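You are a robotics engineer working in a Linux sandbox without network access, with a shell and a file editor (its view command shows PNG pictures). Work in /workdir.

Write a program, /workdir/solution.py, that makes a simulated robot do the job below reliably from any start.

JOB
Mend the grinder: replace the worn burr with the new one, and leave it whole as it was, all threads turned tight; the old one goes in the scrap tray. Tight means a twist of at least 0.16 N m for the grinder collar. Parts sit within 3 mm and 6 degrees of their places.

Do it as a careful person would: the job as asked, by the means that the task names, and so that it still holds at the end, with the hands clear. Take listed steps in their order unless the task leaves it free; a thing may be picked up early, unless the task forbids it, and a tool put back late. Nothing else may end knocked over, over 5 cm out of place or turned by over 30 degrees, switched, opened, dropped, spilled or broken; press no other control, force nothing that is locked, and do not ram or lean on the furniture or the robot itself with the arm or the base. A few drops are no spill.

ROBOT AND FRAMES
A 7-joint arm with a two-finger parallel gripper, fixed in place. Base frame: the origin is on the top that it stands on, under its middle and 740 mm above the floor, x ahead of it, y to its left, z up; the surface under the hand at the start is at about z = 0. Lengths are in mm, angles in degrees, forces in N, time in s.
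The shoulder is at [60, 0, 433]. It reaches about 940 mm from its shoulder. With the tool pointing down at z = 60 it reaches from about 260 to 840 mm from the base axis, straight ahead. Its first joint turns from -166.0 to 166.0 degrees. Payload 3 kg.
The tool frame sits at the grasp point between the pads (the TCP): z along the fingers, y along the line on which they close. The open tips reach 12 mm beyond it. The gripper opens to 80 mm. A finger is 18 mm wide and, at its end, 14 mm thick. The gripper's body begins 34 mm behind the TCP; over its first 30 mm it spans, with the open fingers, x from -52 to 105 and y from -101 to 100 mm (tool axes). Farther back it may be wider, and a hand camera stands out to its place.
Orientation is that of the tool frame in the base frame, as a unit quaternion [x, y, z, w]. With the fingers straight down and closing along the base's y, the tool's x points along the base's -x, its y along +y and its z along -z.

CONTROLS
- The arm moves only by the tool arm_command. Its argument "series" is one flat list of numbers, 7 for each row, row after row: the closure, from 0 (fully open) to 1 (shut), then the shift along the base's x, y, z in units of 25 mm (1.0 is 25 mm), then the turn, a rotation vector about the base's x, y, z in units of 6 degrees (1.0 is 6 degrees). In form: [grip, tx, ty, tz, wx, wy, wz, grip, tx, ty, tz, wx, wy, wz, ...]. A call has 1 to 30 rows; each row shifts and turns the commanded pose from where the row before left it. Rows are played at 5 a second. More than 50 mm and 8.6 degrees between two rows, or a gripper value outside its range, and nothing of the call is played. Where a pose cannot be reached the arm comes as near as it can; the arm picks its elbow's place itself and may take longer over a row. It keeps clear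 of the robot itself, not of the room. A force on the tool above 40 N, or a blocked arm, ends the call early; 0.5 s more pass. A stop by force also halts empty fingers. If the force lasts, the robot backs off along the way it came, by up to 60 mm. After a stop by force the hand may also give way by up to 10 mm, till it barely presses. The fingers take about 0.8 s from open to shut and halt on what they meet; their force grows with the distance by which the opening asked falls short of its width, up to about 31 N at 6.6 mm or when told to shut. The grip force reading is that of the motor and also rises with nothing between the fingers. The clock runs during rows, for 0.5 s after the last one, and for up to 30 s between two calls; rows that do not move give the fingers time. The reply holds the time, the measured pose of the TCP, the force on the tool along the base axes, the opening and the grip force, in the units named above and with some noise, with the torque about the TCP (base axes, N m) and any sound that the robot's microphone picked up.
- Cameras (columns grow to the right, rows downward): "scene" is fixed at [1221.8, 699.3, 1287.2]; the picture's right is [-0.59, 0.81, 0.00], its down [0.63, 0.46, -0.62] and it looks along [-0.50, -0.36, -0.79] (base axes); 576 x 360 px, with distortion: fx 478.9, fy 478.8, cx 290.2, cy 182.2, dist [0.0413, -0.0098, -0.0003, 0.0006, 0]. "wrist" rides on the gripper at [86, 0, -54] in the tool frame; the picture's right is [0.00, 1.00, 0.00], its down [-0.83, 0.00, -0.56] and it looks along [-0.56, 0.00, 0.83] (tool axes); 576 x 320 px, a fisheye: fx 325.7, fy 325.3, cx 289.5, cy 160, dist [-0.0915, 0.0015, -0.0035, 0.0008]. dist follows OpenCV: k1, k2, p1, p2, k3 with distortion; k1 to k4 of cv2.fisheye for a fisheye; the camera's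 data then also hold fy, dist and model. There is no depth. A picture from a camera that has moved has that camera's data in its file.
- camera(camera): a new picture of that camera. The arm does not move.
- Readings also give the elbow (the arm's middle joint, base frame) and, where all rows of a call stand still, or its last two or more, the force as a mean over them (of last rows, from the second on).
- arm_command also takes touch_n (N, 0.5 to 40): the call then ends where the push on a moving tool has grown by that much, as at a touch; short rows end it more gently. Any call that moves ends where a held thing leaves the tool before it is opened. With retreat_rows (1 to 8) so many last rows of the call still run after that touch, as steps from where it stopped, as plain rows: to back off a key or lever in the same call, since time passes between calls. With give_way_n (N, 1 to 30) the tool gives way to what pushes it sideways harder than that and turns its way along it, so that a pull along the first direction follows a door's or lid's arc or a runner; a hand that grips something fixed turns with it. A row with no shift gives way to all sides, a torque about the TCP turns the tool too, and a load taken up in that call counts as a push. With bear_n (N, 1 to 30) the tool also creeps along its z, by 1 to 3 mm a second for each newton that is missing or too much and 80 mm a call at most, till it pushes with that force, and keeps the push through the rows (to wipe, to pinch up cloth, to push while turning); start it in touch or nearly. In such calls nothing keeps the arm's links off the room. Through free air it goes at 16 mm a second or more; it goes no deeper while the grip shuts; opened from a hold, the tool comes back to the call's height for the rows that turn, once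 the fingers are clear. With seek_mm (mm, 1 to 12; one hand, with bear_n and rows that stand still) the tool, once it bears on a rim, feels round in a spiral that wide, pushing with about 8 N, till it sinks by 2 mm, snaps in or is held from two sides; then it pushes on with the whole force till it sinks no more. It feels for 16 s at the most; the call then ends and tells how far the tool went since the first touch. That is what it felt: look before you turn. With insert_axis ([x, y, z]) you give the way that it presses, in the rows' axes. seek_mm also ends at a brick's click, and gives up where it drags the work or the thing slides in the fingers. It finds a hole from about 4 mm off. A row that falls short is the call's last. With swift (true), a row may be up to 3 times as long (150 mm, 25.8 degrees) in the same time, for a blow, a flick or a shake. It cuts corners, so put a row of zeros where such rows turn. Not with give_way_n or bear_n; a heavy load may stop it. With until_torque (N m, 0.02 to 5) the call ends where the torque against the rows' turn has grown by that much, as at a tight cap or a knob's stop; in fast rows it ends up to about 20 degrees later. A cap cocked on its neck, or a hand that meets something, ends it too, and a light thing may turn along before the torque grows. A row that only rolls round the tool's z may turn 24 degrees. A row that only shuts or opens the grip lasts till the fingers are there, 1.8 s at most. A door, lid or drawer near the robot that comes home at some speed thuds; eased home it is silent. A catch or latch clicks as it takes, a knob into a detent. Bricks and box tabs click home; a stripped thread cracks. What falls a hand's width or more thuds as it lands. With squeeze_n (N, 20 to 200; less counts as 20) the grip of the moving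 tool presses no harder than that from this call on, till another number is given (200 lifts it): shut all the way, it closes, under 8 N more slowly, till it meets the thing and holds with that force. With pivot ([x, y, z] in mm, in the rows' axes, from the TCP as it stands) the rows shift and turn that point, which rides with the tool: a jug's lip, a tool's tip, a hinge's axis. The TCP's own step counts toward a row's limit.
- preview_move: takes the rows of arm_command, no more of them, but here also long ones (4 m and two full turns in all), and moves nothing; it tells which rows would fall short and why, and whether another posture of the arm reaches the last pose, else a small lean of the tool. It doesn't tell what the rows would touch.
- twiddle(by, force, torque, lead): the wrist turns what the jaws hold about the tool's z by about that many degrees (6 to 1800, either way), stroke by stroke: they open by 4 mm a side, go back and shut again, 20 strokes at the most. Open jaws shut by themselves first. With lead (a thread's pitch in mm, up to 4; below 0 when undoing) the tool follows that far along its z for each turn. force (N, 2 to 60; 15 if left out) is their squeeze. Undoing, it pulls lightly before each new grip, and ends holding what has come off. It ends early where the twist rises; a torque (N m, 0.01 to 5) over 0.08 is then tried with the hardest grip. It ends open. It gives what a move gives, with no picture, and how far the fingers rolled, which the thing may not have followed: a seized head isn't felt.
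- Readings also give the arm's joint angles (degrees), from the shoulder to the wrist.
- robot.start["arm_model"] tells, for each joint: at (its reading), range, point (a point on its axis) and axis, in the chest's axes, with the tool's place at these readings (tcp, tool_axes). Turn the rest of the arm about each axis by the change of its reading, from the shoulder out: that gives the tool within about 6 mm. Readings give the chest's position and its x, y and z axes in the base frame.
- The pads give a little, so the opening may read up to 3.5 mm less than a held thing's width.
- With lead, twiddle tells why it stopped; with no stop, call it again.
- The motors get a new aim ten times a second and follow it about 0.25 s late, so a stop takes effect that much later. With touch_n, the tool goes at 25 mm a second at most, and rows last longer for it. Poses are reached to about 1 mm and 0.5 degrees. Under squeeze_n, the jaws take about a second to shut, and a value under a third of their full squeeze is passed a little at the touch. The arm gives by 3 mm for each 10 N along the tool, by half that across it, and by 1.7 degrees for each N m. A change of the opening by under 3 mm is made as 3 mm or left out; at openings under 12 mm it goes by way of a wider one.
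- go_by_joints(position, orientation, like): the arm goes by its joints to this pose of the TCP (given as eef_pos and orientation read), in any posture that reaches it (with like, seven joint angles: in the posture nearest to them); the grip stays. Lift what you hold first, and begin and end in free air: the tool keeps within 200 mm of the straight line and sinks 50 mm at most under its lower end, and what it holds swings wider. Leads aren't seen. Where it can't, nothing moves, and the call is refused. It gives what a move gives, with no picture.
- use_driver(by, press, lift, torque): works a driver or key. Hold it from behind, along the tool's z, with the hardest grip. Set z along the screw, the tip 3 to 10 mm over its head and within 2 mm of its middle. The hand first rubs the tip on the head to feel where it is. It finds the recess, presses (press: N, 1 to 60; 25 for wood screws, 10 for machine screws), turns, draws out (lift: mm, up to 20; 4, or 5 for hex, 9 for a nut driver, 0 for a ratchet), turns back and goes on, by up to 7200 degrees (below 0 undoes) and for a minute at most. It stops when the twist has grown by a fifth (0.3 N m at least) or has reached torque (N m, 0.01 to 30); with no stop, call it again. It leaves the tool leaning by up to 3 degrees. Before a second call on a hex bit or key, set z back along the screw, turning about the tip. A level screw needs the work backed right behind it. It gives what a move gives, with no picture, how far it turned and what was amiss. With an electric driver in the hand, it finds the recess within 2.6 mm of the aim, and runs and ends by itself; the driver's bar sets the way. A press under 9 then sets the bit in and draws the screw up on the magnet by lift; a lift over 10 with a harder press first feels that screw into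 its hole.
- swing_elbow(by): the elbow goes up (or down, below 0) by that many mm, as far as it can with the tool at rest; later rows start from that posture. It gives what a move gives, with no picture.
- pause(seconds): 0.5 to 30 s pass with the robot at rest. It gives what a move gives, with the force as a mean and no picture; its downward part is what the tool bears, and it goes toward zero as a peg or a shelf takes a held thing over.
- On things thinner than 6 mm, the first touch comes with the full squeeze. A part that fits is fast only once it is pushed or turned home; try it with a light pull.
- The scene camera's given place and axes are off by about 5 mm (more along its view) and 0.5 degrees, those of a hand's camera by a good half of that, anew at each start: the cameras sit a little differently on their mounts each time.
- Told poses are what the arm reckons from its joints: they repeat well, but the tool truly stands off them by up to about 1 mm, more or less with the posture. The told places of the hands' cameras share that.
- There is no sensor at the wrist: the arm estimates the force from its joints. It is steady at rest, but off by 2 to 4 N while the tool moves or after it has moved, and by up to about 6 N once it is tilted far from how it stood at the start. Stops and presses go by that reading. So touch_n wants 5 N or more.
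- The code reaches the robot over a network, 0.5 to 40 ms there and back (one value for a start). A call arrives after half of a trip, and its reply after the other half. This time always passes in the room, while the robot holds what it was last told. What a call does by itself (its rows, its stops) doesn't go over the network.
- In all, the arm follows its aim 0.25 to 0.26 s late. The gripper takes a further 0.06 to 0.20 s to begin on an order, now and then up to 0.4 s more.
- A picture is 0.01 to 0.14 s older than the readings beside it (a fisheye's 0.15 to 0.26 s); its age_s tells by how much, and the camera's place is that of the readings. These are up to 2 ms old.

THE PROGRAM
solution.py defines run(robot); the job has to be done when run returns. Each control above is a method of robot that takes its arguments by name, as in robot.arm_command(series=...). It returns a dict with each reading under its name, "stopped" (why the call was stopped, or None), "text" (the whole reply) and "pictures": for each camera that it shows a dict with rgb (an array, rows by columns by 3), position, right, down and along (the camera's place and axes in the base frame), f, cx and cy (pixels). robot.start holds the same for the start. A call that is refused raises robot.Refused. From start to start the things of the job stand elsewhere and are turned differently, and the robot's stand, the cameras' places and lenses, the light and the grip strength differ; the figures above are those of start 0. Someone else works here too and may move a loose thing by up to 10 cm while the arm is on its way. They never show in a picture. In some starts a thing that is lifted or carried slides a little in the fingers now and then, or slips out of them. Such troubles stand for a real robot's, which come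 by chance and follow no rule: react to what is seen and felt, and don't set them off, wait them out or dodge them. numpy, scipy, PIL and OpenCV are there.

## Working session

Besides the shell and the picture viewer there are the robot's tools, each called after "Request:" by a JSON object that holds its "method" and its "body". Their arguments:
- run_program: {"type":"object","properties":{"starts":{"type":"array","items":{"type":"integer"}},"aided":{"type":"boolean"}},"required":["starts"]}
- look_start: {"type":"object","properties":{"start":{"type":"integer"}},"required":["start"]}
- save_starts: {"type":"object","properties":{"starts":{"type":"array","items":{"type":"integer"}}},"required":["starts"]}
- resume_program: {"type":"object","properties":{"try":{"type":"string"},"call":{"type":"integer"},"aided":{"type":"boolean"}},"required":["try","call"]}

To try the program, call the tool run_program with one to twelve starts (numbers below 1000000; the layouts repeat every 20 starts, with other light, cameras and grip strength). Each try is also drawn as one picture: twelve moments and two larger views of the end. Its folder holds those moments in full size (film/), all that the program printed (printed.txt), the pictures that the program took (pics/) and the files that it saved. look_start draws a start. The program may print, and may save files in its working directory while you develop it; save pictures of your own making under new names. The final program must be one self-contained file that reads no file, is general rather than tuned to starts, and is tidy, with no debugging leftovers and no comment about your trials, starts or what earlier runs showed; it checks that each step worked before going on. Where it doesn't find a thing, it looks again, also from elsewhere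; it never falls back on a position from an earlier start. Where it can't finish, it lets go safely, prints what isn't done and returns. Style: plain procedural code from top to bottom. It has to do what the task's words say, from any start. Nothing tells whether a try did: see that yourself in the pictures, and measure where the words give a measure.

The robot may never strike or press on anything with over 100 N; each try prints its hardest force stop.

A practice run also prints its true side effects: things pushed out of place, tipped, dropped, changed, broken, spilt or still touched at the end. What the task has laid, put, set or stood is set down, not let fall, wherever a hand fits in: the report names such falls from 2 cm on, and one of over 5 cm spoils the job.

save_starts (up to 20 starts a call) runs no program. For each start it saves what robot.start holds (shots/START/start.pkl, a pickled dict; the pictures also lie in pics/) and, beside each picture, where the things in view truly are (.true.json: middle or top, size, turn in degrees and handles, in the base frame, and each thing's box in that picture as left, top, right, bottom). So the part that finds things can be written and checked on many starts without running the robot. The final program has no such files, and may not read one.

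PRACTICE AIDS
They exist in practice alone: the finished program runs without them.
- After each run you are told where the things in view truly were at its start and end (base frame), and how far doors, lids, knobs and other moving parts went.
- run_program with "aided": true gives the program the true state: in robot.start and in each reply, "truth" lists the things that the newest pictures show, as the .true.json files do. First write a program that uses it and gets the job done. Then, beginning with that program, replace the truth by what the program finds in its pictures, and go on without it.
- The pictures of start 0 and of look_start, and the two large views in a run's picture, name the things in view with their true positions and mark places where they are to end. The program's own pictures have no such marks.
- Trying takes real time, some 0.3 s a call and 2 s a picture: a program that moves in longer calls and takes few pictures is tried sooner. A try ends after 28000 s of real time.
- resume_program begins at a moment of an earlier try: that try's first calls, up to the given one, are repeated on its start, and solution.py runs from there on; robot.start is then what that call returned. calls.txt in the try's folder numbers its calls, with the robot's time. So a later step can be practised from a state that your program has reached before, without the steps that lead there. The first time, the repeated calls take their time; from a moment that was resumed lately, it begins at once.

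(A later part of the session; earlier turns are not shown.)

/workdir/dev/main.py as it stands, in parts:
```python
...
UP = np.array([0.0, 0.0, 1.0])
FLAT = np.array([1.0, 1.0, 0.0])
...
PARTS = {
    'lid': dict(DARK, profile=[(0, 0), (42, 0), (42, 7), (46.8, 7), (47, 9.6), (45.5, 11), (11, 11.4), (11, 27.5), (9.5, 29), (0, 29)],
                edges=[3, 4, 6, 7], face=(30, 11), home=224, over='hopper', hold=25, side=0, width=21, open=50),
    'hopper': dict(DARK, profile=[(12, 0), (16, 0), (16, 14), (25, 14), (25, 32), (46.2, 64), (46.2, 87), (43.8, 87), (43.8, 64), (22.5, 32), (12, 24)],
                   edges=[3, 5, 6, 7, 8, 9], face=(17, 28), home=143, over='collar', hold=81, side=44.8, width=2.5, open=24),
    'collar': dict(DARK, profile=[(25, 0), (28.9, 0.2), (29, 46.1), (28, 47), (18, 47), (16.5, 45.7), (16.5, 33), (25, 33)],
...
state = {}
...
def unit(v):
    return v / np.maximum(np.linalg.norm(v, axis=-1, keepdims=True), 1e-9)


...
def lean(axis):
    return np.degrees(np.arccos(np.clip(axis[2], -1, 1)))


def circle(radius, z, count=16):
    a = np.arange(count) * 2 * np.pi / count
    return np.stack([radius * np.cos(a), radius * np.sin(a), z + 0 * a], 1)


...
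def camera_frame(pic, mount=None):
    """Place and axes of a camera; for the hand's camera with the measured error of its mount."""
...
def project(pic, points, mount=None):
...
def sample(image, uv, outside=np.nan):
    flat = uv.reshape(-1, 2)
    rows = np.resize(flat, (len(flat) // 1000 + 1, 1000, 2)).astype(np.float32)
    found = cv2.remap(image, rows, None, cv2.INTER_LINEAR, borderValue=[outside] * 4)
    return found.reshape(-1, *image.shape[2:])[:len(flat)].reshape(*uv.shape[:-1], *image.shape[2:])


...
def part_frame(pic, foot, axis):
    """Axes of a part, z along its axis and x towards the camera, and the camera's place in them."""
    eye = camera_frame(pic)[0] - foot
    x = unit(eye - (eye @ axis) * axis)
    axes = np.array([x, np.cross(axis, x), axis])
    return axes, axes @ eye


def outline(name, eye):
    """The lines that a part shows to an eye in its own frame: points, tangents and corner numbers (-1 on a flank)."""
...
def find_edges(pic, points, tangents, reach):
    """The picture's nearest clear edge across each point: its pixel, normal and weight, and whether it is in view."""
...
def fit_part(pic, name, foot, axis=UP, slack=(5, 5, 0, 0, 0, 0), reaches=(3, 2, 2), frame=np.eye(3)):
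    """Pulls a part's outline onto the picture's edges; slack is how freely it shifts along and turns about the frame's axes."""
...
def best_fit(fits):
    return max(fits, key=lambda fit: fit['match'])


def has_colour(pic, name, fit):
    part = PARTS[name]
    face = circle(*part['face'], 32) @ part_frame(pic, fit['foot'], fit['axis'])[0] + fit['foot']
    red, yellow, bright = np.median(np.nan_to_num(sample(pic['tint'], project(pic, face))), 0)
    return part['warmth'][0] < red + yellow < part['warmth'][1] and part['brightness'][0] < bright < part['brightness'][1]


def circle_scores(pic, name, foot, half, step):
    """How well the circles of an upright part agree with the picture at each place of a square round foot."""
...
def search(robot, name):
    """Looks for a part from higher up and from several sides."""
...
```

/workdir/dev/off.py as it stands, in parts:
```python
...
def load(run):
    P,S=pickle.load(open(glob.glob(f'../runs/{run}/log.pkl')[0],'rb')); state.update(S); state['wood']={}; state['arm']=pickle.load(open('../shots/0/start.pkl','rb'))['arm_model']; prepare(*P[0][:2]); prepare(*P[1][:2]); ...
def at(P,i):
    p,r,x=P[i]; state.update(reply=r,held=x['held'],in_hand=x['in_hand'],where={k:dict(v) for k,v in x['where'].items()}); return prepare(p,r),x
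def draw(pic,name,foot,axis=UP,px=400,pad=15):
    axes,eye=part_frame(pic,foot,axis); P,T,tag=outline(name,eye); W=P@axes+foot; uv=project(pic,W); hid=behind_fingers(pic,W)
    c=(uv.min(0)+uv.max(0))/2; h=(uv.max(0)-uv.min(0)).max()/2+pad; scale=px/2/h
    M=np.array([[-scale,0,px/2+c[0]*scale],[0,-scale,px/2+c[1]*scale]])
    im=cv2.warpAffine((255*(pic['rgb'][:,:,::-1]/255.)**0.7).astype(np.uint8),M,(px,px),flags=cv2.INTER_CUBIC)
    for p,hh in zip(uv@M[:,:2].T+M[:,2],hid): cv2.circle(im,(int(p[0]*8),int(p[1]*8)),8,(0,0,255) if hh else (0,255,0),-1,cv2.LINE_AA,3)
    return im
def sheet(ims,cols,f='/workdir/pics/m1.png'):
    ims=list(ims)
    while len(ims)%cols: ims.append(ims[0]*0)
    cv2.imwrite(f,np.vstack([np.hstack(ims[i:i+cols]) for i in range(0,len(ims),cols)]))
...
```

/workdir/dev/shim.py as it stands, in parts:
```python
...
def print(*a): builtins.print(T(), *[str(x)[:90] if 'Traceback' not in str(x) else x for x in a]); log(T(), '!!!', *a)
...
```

```bash
cd /workdir/dev; cat > t22.py <<'E'
from off import *
P=load('022_start1'); ims=[]
for i in (21,22):
    pic,x=at(P,i)
    f=np.array([288,693,0.])
    sc=circle_scores(pic,'hopper',f,20,.5)
    fit=fit_part(pic,'hopper',f)
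    face = circle(17,28, 32) + fit['foot']
    print(i,'score',sc.max(),'fit',fit['foot'],fit['match'],np.median(np.nan_to_num(sample(pic['tint'], project(pic, face))), 0), has_colour(pic,'hopper',fit), x['truth'].get('bean hopper'))
    ims+= [cv2.resize(pic['rgb'][::-1,::-1,::-1],(720,400)), draw(pic,'hopper',fit['foot'])]
cv2.imwrite('../pics/m1.png',np.vstack([np.hstack(ims[:2]),np.hstack(ims[2:])]))
E
python3 t22.py; sed -n 8,22p ../runs/022_start1/log.txt | cut -c1-200
```

```text
21 score 0.7399419759114584 fit [287.3 693.7   0. ] 0.41300566784131676 [-0.1 -0.2 -1.6] False {'name': 'bean hopper', 'centre': [288.0, 693.0, 44.0], 'size': [92.0, 92.0, 88.0], 'yaw': 162.0, 'tilt': 0, 'foot_top_z': [0.0, 88.0]}
22 score 0.6879523505281973 fit [286.4 694.7   0. ] 0.6472634873628451 [-0.7 -1.  -2.6] True {'name': 'bean hopper', 'centre': [288.0, 693.0, 44.0], 'size': [92.0, 92.0, 88.0], 'yaw': 162.0, 'tilt': 0, 'foot_top_z': [0.0, 88.0]}
[41 80s] grip hopper [232.8 391.9 224.  106.9   0.    0. ] err [-0.  -0.4  0.1 -0.4  0.1 -0.4] op 2.2 j [ 87.   4. -20. 151.   2.  25. -41.]
    [44 83s] arm_command [124.9, 271.4, 162.5] op 2.2 F [0.0, 2.3, 1.4] ['out of reach, approached as far as the arm can: row 24 (row 24: joint 4 at its end (1 is at the shoulder); short by 6.0 mm and
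[45 90s] pic 15 held hopper [ -1.8 -45.4  81.4] [0.1 0. ] change [-1.  -0.6  0. ] at [ 88.3 297.3  80.8] TRUE [89.0, 298.0] z[81.0, 171.0] tilt 1
    [46 90s] arm_command [123.7, 270.1, 136.4] op 2.2 F [0.7, 2.5, -0.7] ['out of reach, approached as far as the arm can: row 8 (row 8: joint 3, 7 at its end (1 is at the shoulder); short by 5.0 mm a
    [47 93s] arm_command [123.8, 270.5, 134.1] op 2.2 F [0.2, 1.9, 0.2] ['out of reach, approached as far as the arm can: row 3 (row 3: joint 3, 7 at its end (1 is at the shoulder); short by 4.0 mm an
[48 95s]    down True [-0.3  2.4 50.3] F [-0.3, 1.9, 1.2] yaw 235
[48 95s] !!! the hopper did not go down into its place; trying again
[51 103s] swing [  69.   53.   -0.   85.   -0.   42. -153.] [  67.   32.    2.   87.   -1.   61. -152.]
[53 107s] pic 16 held hopper [ -1.7 -45.1  81.4] [ 0.1 -0. ] change [ 0.1  0.2 -0. ] at [287.  693.3  37.8] TRUE [289.0, 692.0] z[37.0, 126.0] tilt 1
[55 114s]    down False [-0.2  0.2  0.2] F [1.9, 0.2, 2.4] yaw 222
[59 119s] pic 17 see hopper None TRUE [288.0, 693.0] z[0.0, 88.0] tilt 0
[61 124s] pic 18 see hopper [286.3 694.7   0. ] lean [0. 0.] m 0.65 TRUE [288.0, 693.0] z[0.0, 88.0] tilt 0
[63 128s] pic 19 see hopper None TRUE [288.0, 693.0] z[0.0, 88.0] tilt 0
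[65 134s] pic 20 see hopper [286.6 694.8   0. ] lean [0. 0.] m 0.66 TRUE [288.0, 693.0] z[0.0, 88.0] tilt 0
[67 138s] pic 21 see hopper None TRUE [288.0, 693.0] z[0.0, 88.0] tilt 0
```

View /workdir/pics/m1.png

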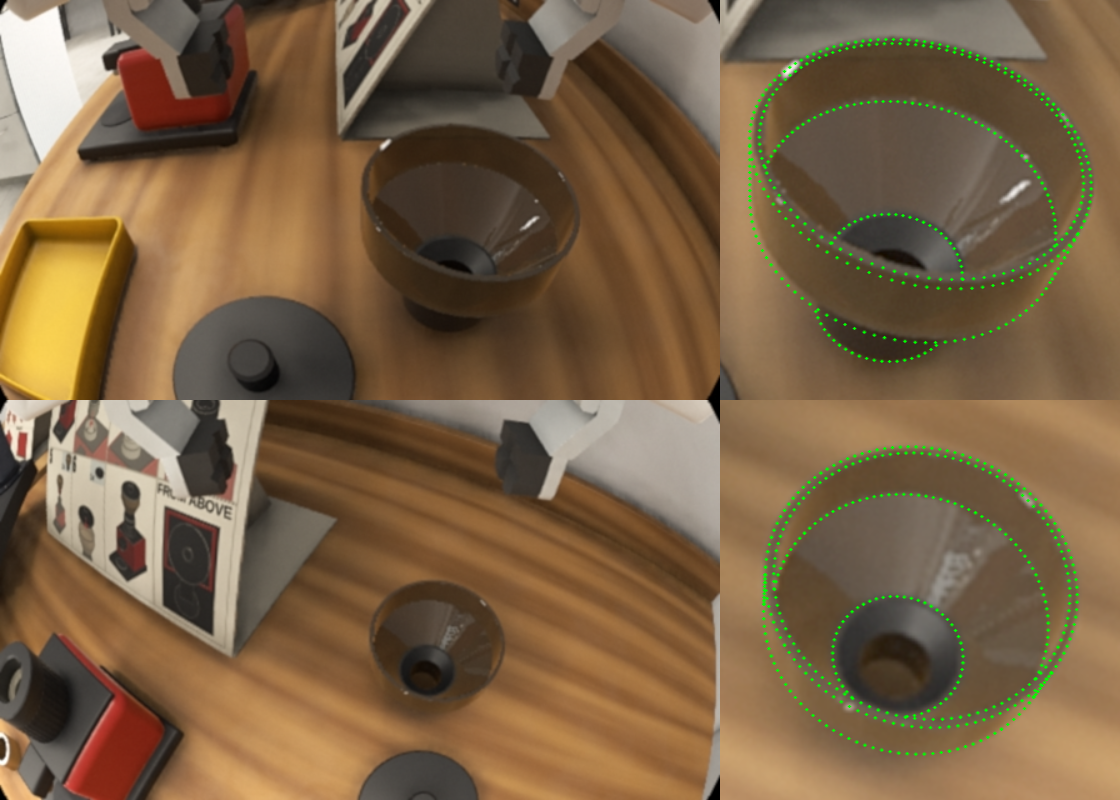

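```bash
cd /workdir/dev; grep -n "!!!\|see hopper" ../runs/022_start0/log.txt | cut -c1-200 | head -20; cat > t23.py <<'E'
from off import *
P=load('022_start0'); ims=[]
for i in range(len(P)-9,len(P)-5):
    pic,x=at(P,i); print(i,x['truth'].get('bean hopper'))
    ims+= [pic['rgb'][::-1,::-1,::-1]]
sheet(ims,2)
E
python3 t23.py
```

```text
8:[40 70s] pic 14 see hopper [470.1 160.8 143. ] lean [0. 0.] m 0.79 TRUE [470.0, 160.0] z[143.0, 231.0] tilt 0
11:[46 84s] !!! the hopper slipped out of the fingers; trying again
12:[49 88s] pic 15 see hopper None TRUE [456.0, -19.0] z[-40.0, 109.0] tilt 68
13:[51 91s] pic 16 see hopper None TRUE [456.0, -19.0] z[-40.0, 109.0] tilt 68
14:[53 95s] pic 17 see hopper None TRUE [456.0, -19.0] z[-40.0, 109.0] tilt 68
15:[55 98s] pic 18 see hopper None TRUE [456.0, -19.0] z[-40.0, 109.0] tilt 68
16:[58 107s] pic 19 see hopper None TRUE [456.0, -19.0] z[-40.0, 109.0] tilt 68
17:[60 110s] pic 20 see hopper None TRUE [456.0, -19.0] z[-40.0, 109.0] tilt 68
18:[62 114s] pic 21 see hopper None TRUE [456.0, -19.0] z[-40.0, 109.0] tilt 68
19:[64 120s] pic 22 see hopper None TRUE [456.0, -19.0] z[-40.0, 109.0] tilt 68
21:[68 130s] pic 23 see hopper None TRUE [456.0, -19.0] z[-40.0, 109.0] tilt 68
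22:[68 130s] !!! Giving up: the hopper was not found. Not done: put the hopper aside, unscrew the collar, put the ring aside, scrap the worn burr, put in the new burr, put back the ring, put back the 
23:[69 132s] !!! real 106 s, cpu 14
15 {'name': 'bean hopper', 'centre': [456.0, -19.0, 35.0], 'size': [92.0, 92.0, 88.0], 'yaw': 164.0, 'tilt': 68, 'foot_top_z': [-40.0, 109.0]}
16 {'name': 'bean hopper', 'centre': [456.0, -19.0, 35.0], 'size': [92.0, 92.0, 88.0], 'yaw': 164.0, 'tilt': 68, 'foot_top_z': [-40.0, 109.0]}
17 {'name': 'bean hopper', 'centre': [456.0, -19.0, 35.0], 'size': [92.0, 92.0, 88.0], 'yaw': 164.0, 'tilt': 68, 'foot_top_z': [-40.0, 109.0]}
18 {'name': 'bean hopper', 'centre': [456.0, -19.0, 35.0], 'size': [92.0, 92.0, 88.0], 'yaw': 164.0, 'tilt': 68, 'foot_top_z': [-40.0, 109.0]}
```

View /workdir/pics/m1.png

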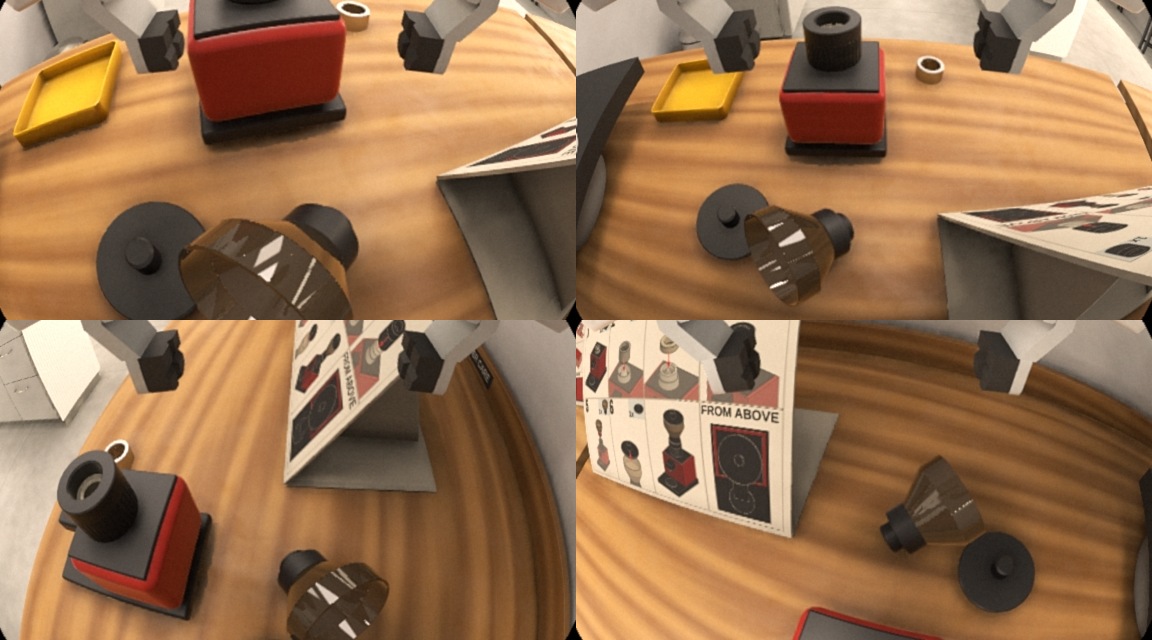

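```bash
cd /workdir/dev; cat > t24.py <<'E'
from off import *
P=load('022_start0'); ims=[]
c=np.array([456,-19,35.])
for i in (15,16,18,17):
    pic,x=at(P,i)
    fits=[]
    for h in np.radians(np.arange(0,360,15)):
        a=np.array([np.cos(h)*np.sin(1.187),np.sin(h)*np.sin(1.187),np.cos(1.187)])
        fits.append(fit_part(pic,'hopper',c-44*a,a,(4,4,0,0,0,8),(10,6,4,3,2)))
    f=best_fit(fits); print(i,f, np.round(sorted([g['match'] for g in fits])[-5:],2))
    ims.append(draw(pic,'hopper',f['foot'],f['axis'],px=560))
sheet(ims,2)
E
python3 t24.py
```

```text
15 {'foot': array([485.2,   7.8,  18.5]), 'axis': array([-0.7, -0.6,  0.4]), 'match': np.float64(0.7253477881982894)} [0.2 0.3 0.4 0.7 0.7]
16 {'foot': array([484.8,   7.9,  18.5]), 'axis': array([-0.7, -0.6,  0.4]), 'match': np.float64(0.6784453562571908)} [0.3 0.3 0.4 0.7 0.7]
18 {'foot': array([485.4,   7.9,  18.5]), 'axis': array([-0.7, -0.6,  0.4]), 'match': np.float64(0.7424201801150652)} [0.4 0.4 0.6 0.7 0.7]
17 {'foot': array([485.5,   7.9,  18.5]), 'axis': array([-0.7, -0.6,  0.4]), 'match': np.float64(0.7055135212614976)} [0.3 0.4 0.4 0.7 0.7]
```

View /workdir/pics/m1.png

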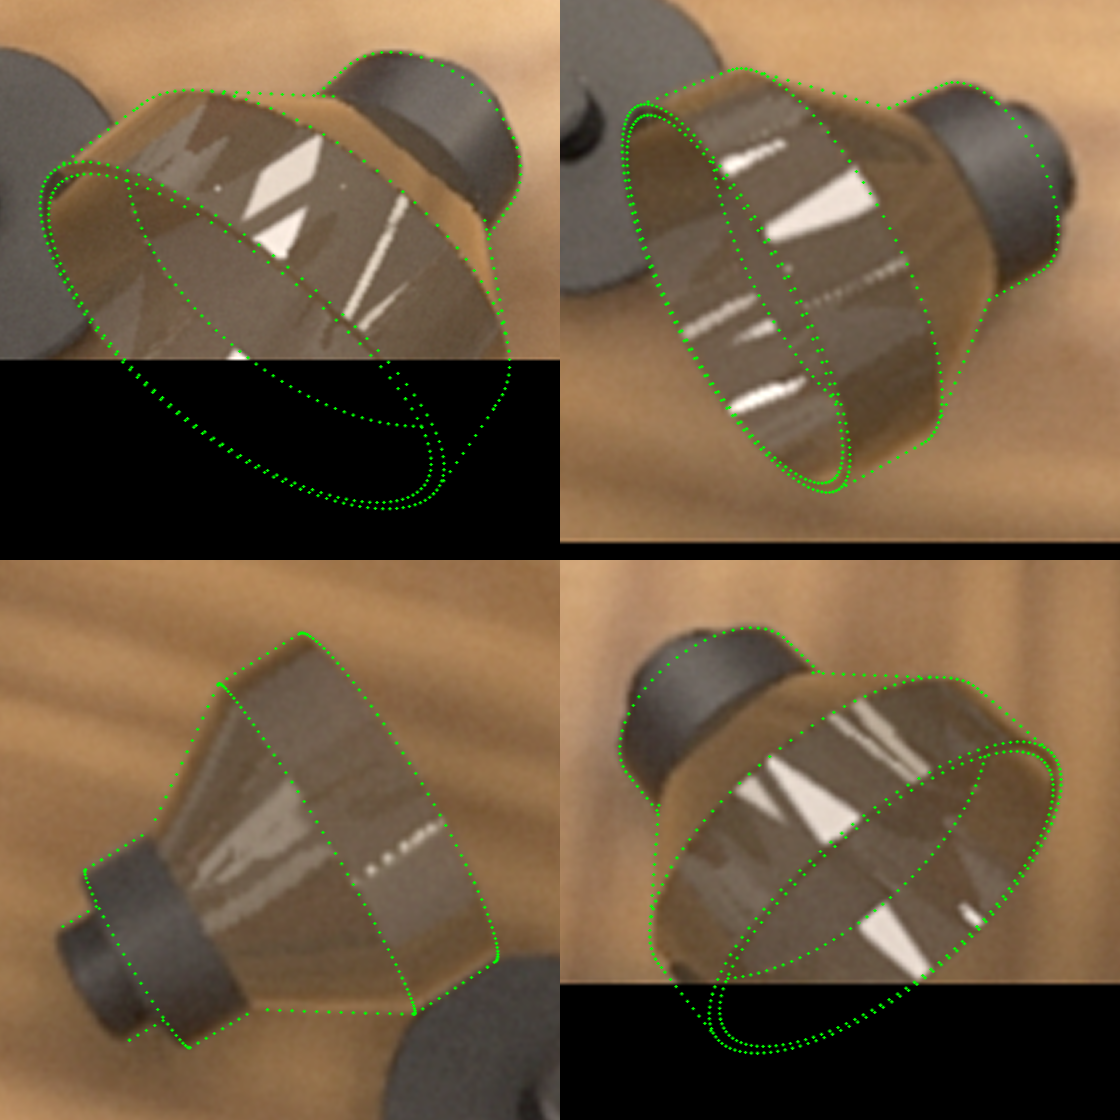

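```bash
cd /workdir/dev; cat > t25.py <<'E'
from off import *
import re
views=[]
for run in sorted(glob.glob('../runs/022_*/log.txt')):
    r=run.split('/')[2]; P=load(r)
    for l in open(run):
        m=re.search(r'pic (\d+) see hopper .*TRUE \[(\S+), (\S+)\] z\[(\S+), (\S+)\] tilt (\d+)',l)
        if m:
            i=int(m.group(1)); 
            if r=='022_start1' and i>22: continue
            pic,x=at(P,i); pic['mount']=state['mount'].copy()
            # bake the mount
            pos,ax=camera_frame(pic); pic['position'],pic['axes']=pos,ax
            if int(m.group(6))<3: views.append([pic,np.array([float(m.group(2)),float(m.group(3)),float(m.group(4))]),UP,r,i])
            elif i in (15,16,17,18): views.append([pic,np.array([485.3,7.9,18.5]),unit(np.array([-.665,-.612,.375])*[1.026,1.026,1]),r,i])
state['mount']=np.zeros(6)
H=PARTS['hopper']; H['edges']=[1,3,4,5,6,7,8,9]
print(len(views))
def refit():
    ms=[]
    for v in views:
        f=fit_part(v[0],'hopper',v[1],v[2],(5,5,0,0,0,0) if v[2][2]>.9 else (3,3,3,3,3,3),(4,3,2,2)); v[1],v[2]=f['foot'],f['axis']; ms.append(f['match'])
    print(np.round(ms,2).tolist(), np.mean(ms))
for it in range(5):
    refit()
    prof=np.array(H['profile'],float)
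    for c in H['edges']:
        A=[];b=[];n=0;w=0
        for pic,foot,axis,r,i in views:
            axes,eye=part_frame(pic,foot,axis); loc,tan,cor=outline('hopper',eye); k=cor==c
            if k.sum()<3: continue
            loc,tan=loc[k],tan[k]; W=loc@axes+foot
            uv,nm,wt,iv=find_edges(pic,W,tan@axes,3 if it<3 else 2)
            p=project(pic,W); miss=((uv-p)*nm).sum(1)
            dr=((project(pic,W+unit(loc*FLAT)@axes)-p)*nm).sum(1); dz=((project(pic,W+axis)-p)*nm).sum(1)
            s=np.sqrt(wt/(1+miss**2)); A.append(np.stack([dr,dz],1)*s[:,None]); b.append(miss*s); n+=iv.sum(); w+=(wt*np.exp(-.5*miss**2)).sum()
        A=np.vstack(A); b=np.concatenate(b); d=np.linalg.solve(A.T@A+20*np.eye(2),A.T@b)
        prof[c]+=d*1.3
        if it in(0,4): print(c,np.round(prof[c],2).tolist(),'n',n,'match %.2f'%(w/n))
    prof[2,0]=prof[1,0]; prof[2,1]=prof[3,1]
    H['profile']=[tuple(p) for p in prof]
refit()
pickle.dump(views,open('/tmp/hv.pkl','wb'))
print([(v[3][9:],v[4],np.round(v[1],1).tolist()) for v in views if v[2][2]<.9], [lean(v[2]) for v in views if v[2][2]<.9])
sheet([draw(v[0],'hopper',v[1],v[2],px=380) for v in views[::max(1,len(views)//6)][:6]],3)
E
python3 t25.py
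```

```text
53
[0.79, 0.58, 0.71, 0.72, 0.76, 0.79, 0.7, 0.66, 0.69, 0.66, 0.68, 0.65, 0.84, 0.83, 0.83, 0.76, 0.77, 0.76, 0.86, 0.87, 0.86, 0.86, 0.86, 0.86, 0.81, 0.81, 0.83, 0.83, 0.8, 0.83, 0.83, 0.83, 0.82, 0.82, 0.8, 0.83, 0.86, 0.82, 0.79, 0.77, 0.79, 0.75, 0.8, 0.72, 0.78, 0.74, 0.84, 0.83, 0.83, 0.81, 0.8, 0.82, 0.83] 0.7878648092385561
1 [15.87, -0.06] n 74 match 0.89
3 [25.38, 13.08] n 189 match 0.41
4 [24.89, 32.12] n 98 match 0.72
5 [46.24, 64.04] n 2254 match 0.78
6 [46.21, 86.95] n 5931 match 0.86
7 [43.74, 87.12] n 5570 match 0.64
8 [43.69, 64.23] n 3245 match 0.83
9 [22.5, 32.11] n 2299 match 0.81
[0.79, 0.76, 0.72, 0.73, 0.8, 0.79, 0.75, 0.66, 0.73, 0.66, 0.73, 0.65, 0.84, 0.83, 0.83, 0.76, 0.77, 0.76, 0.86, 0.87, 0.86, 0.86, 0.86, 0.86, 0.81, 0.81, 0.84, 0.83, 0.8, 0.83, 0.83, 0.84, 0.82, 0.81, 0.8, 0.83, 0.86, 0.82, 0.79, 0.78, 0.79, 0.76, 0.8, 0.73, 0.8, 0.74, 0.84, 0.83, 0.82, 0.81, 0.79, 0.83, 0.84] 0.7963216220043703
[0.78, 0.76, 0.73, 0.74, 0.81, 0.78, 0.76, 0.66, 0.74, 0.66, 0.74, 0.65, 0.84, 0.83, 0.82, 0.75, 0.77, 0.77, 0.86, 0.87, 0.86, 0.86, 0.87, 0.85, 0.81, 0.81, 0.83, 0.83, 0.8, 0.83, 0.83, 0.83, 0.81, 0.81, 0.8, 0.83, 0.86, 0.82, 0.78, 0.78, 0.8, 0.76, 0.8, 0.73, 0.8, 0.74, 0.84, 0.83, 0.82, 0.81, 0.79, 0.83, 0.83] 0.7966342469862251
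[0.78, 0.76, 0.73, 0.74, 0.82, 0.78, 0.76, 0.66, 0.75, 0.66, 0.74, 0.65, 0.84, 0.83, 0.82, 0.75, 0.77, 0.77, 0.86, 0.87, 0.86, 0.86, 0.86, 0.85, 0.81, 0.81, 0.83, 0.83, 0.8, 0.83, 0.83, 0.83, 0.81, 0.81, 0.8, 0.82, 0.86, 0.82, 0.79, 0.78, 0.8, 0.76, 0.8, 0.73, 0.79, 0.74, 0.84, 0.83, 0.82, 0.81, 0.79, 0.83, 0.83] 0.7973967580671958
[0.79, 0.77, 0.72, 0.75, 0.83, 0.79, 0.76, 0.66, 0.74, 0.66, 0.73, 0.65, 0.85, 0.84, 0.83, 0.75, 0.76, 0.76, 0.86, 0.88, 0.86, 0.85, 0.85, 0.86, 0.81, 0.81, 0.84, 0.84, 0.81, 0.83, 0.84, 0.84, 0.83, 0.82, 0.81, 0.83, 0.87, 0.83, 0.79, 0.78, 0.8, 0.76, 0.8, 0.73, 0.8, 0.75, 0.84, 0.84, 0.82, 0.81, 0.79, 0.83, 0.84] 0.7991690668292635
1 [15.85, -0.66] n 66 match 0.93
3 [25.31, 12.0] n 203 match 0.86
4 [24.98, 31.82] n 98 match 0.73
5 [46.18, 63.99] n 2248 match 0.80
6 [46.18, 87.05] n 5934 match 0.88
7 [43.66, 87.03] n 5571 match 0.66
8 [43.64, 64.37] n 3278 match 0.84
9 [22.53, 32.2] n 2317 match 0.85
[0.79, 0.77, 0.72, 0.75, 0.83, 0.79, 0.75, 0.66, 0.73, 0.66, 0.73, 0.65, 0.85, 0.84, 0.83, 0.75, 0.76, 0.76, 0.86, 0.88, 0.87, 0.85, 0.85, 0.86, 0.8, 0.81, 0.84, 0.84, 0.81, 0.83, 0.84, 0.84, 0.83, 0.82, 0.81, 0.84, 0.87, 0.83, 0.79, 0.78, 0.8, 0.76, 0.8, 0.73, 0.79, 0.75, 0.85, 0.84, 0.82, 0.81, 0.8, 0.82, 0.83] 0.7994894128078003
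[('0', 15, [484.7, 8.0, 16.8]), ('0', 16, [483.9, 8.2, 16.0]), ('0', 17, [485.9, 7.4, 15.6]), ('0', 18, [485.1, 6.5, 16.4])] [np.float64(67.54314209834945), np.float64(67.25379836331734), np.float64(67.49597451305462), np.float64(68.3451629570789)]
```

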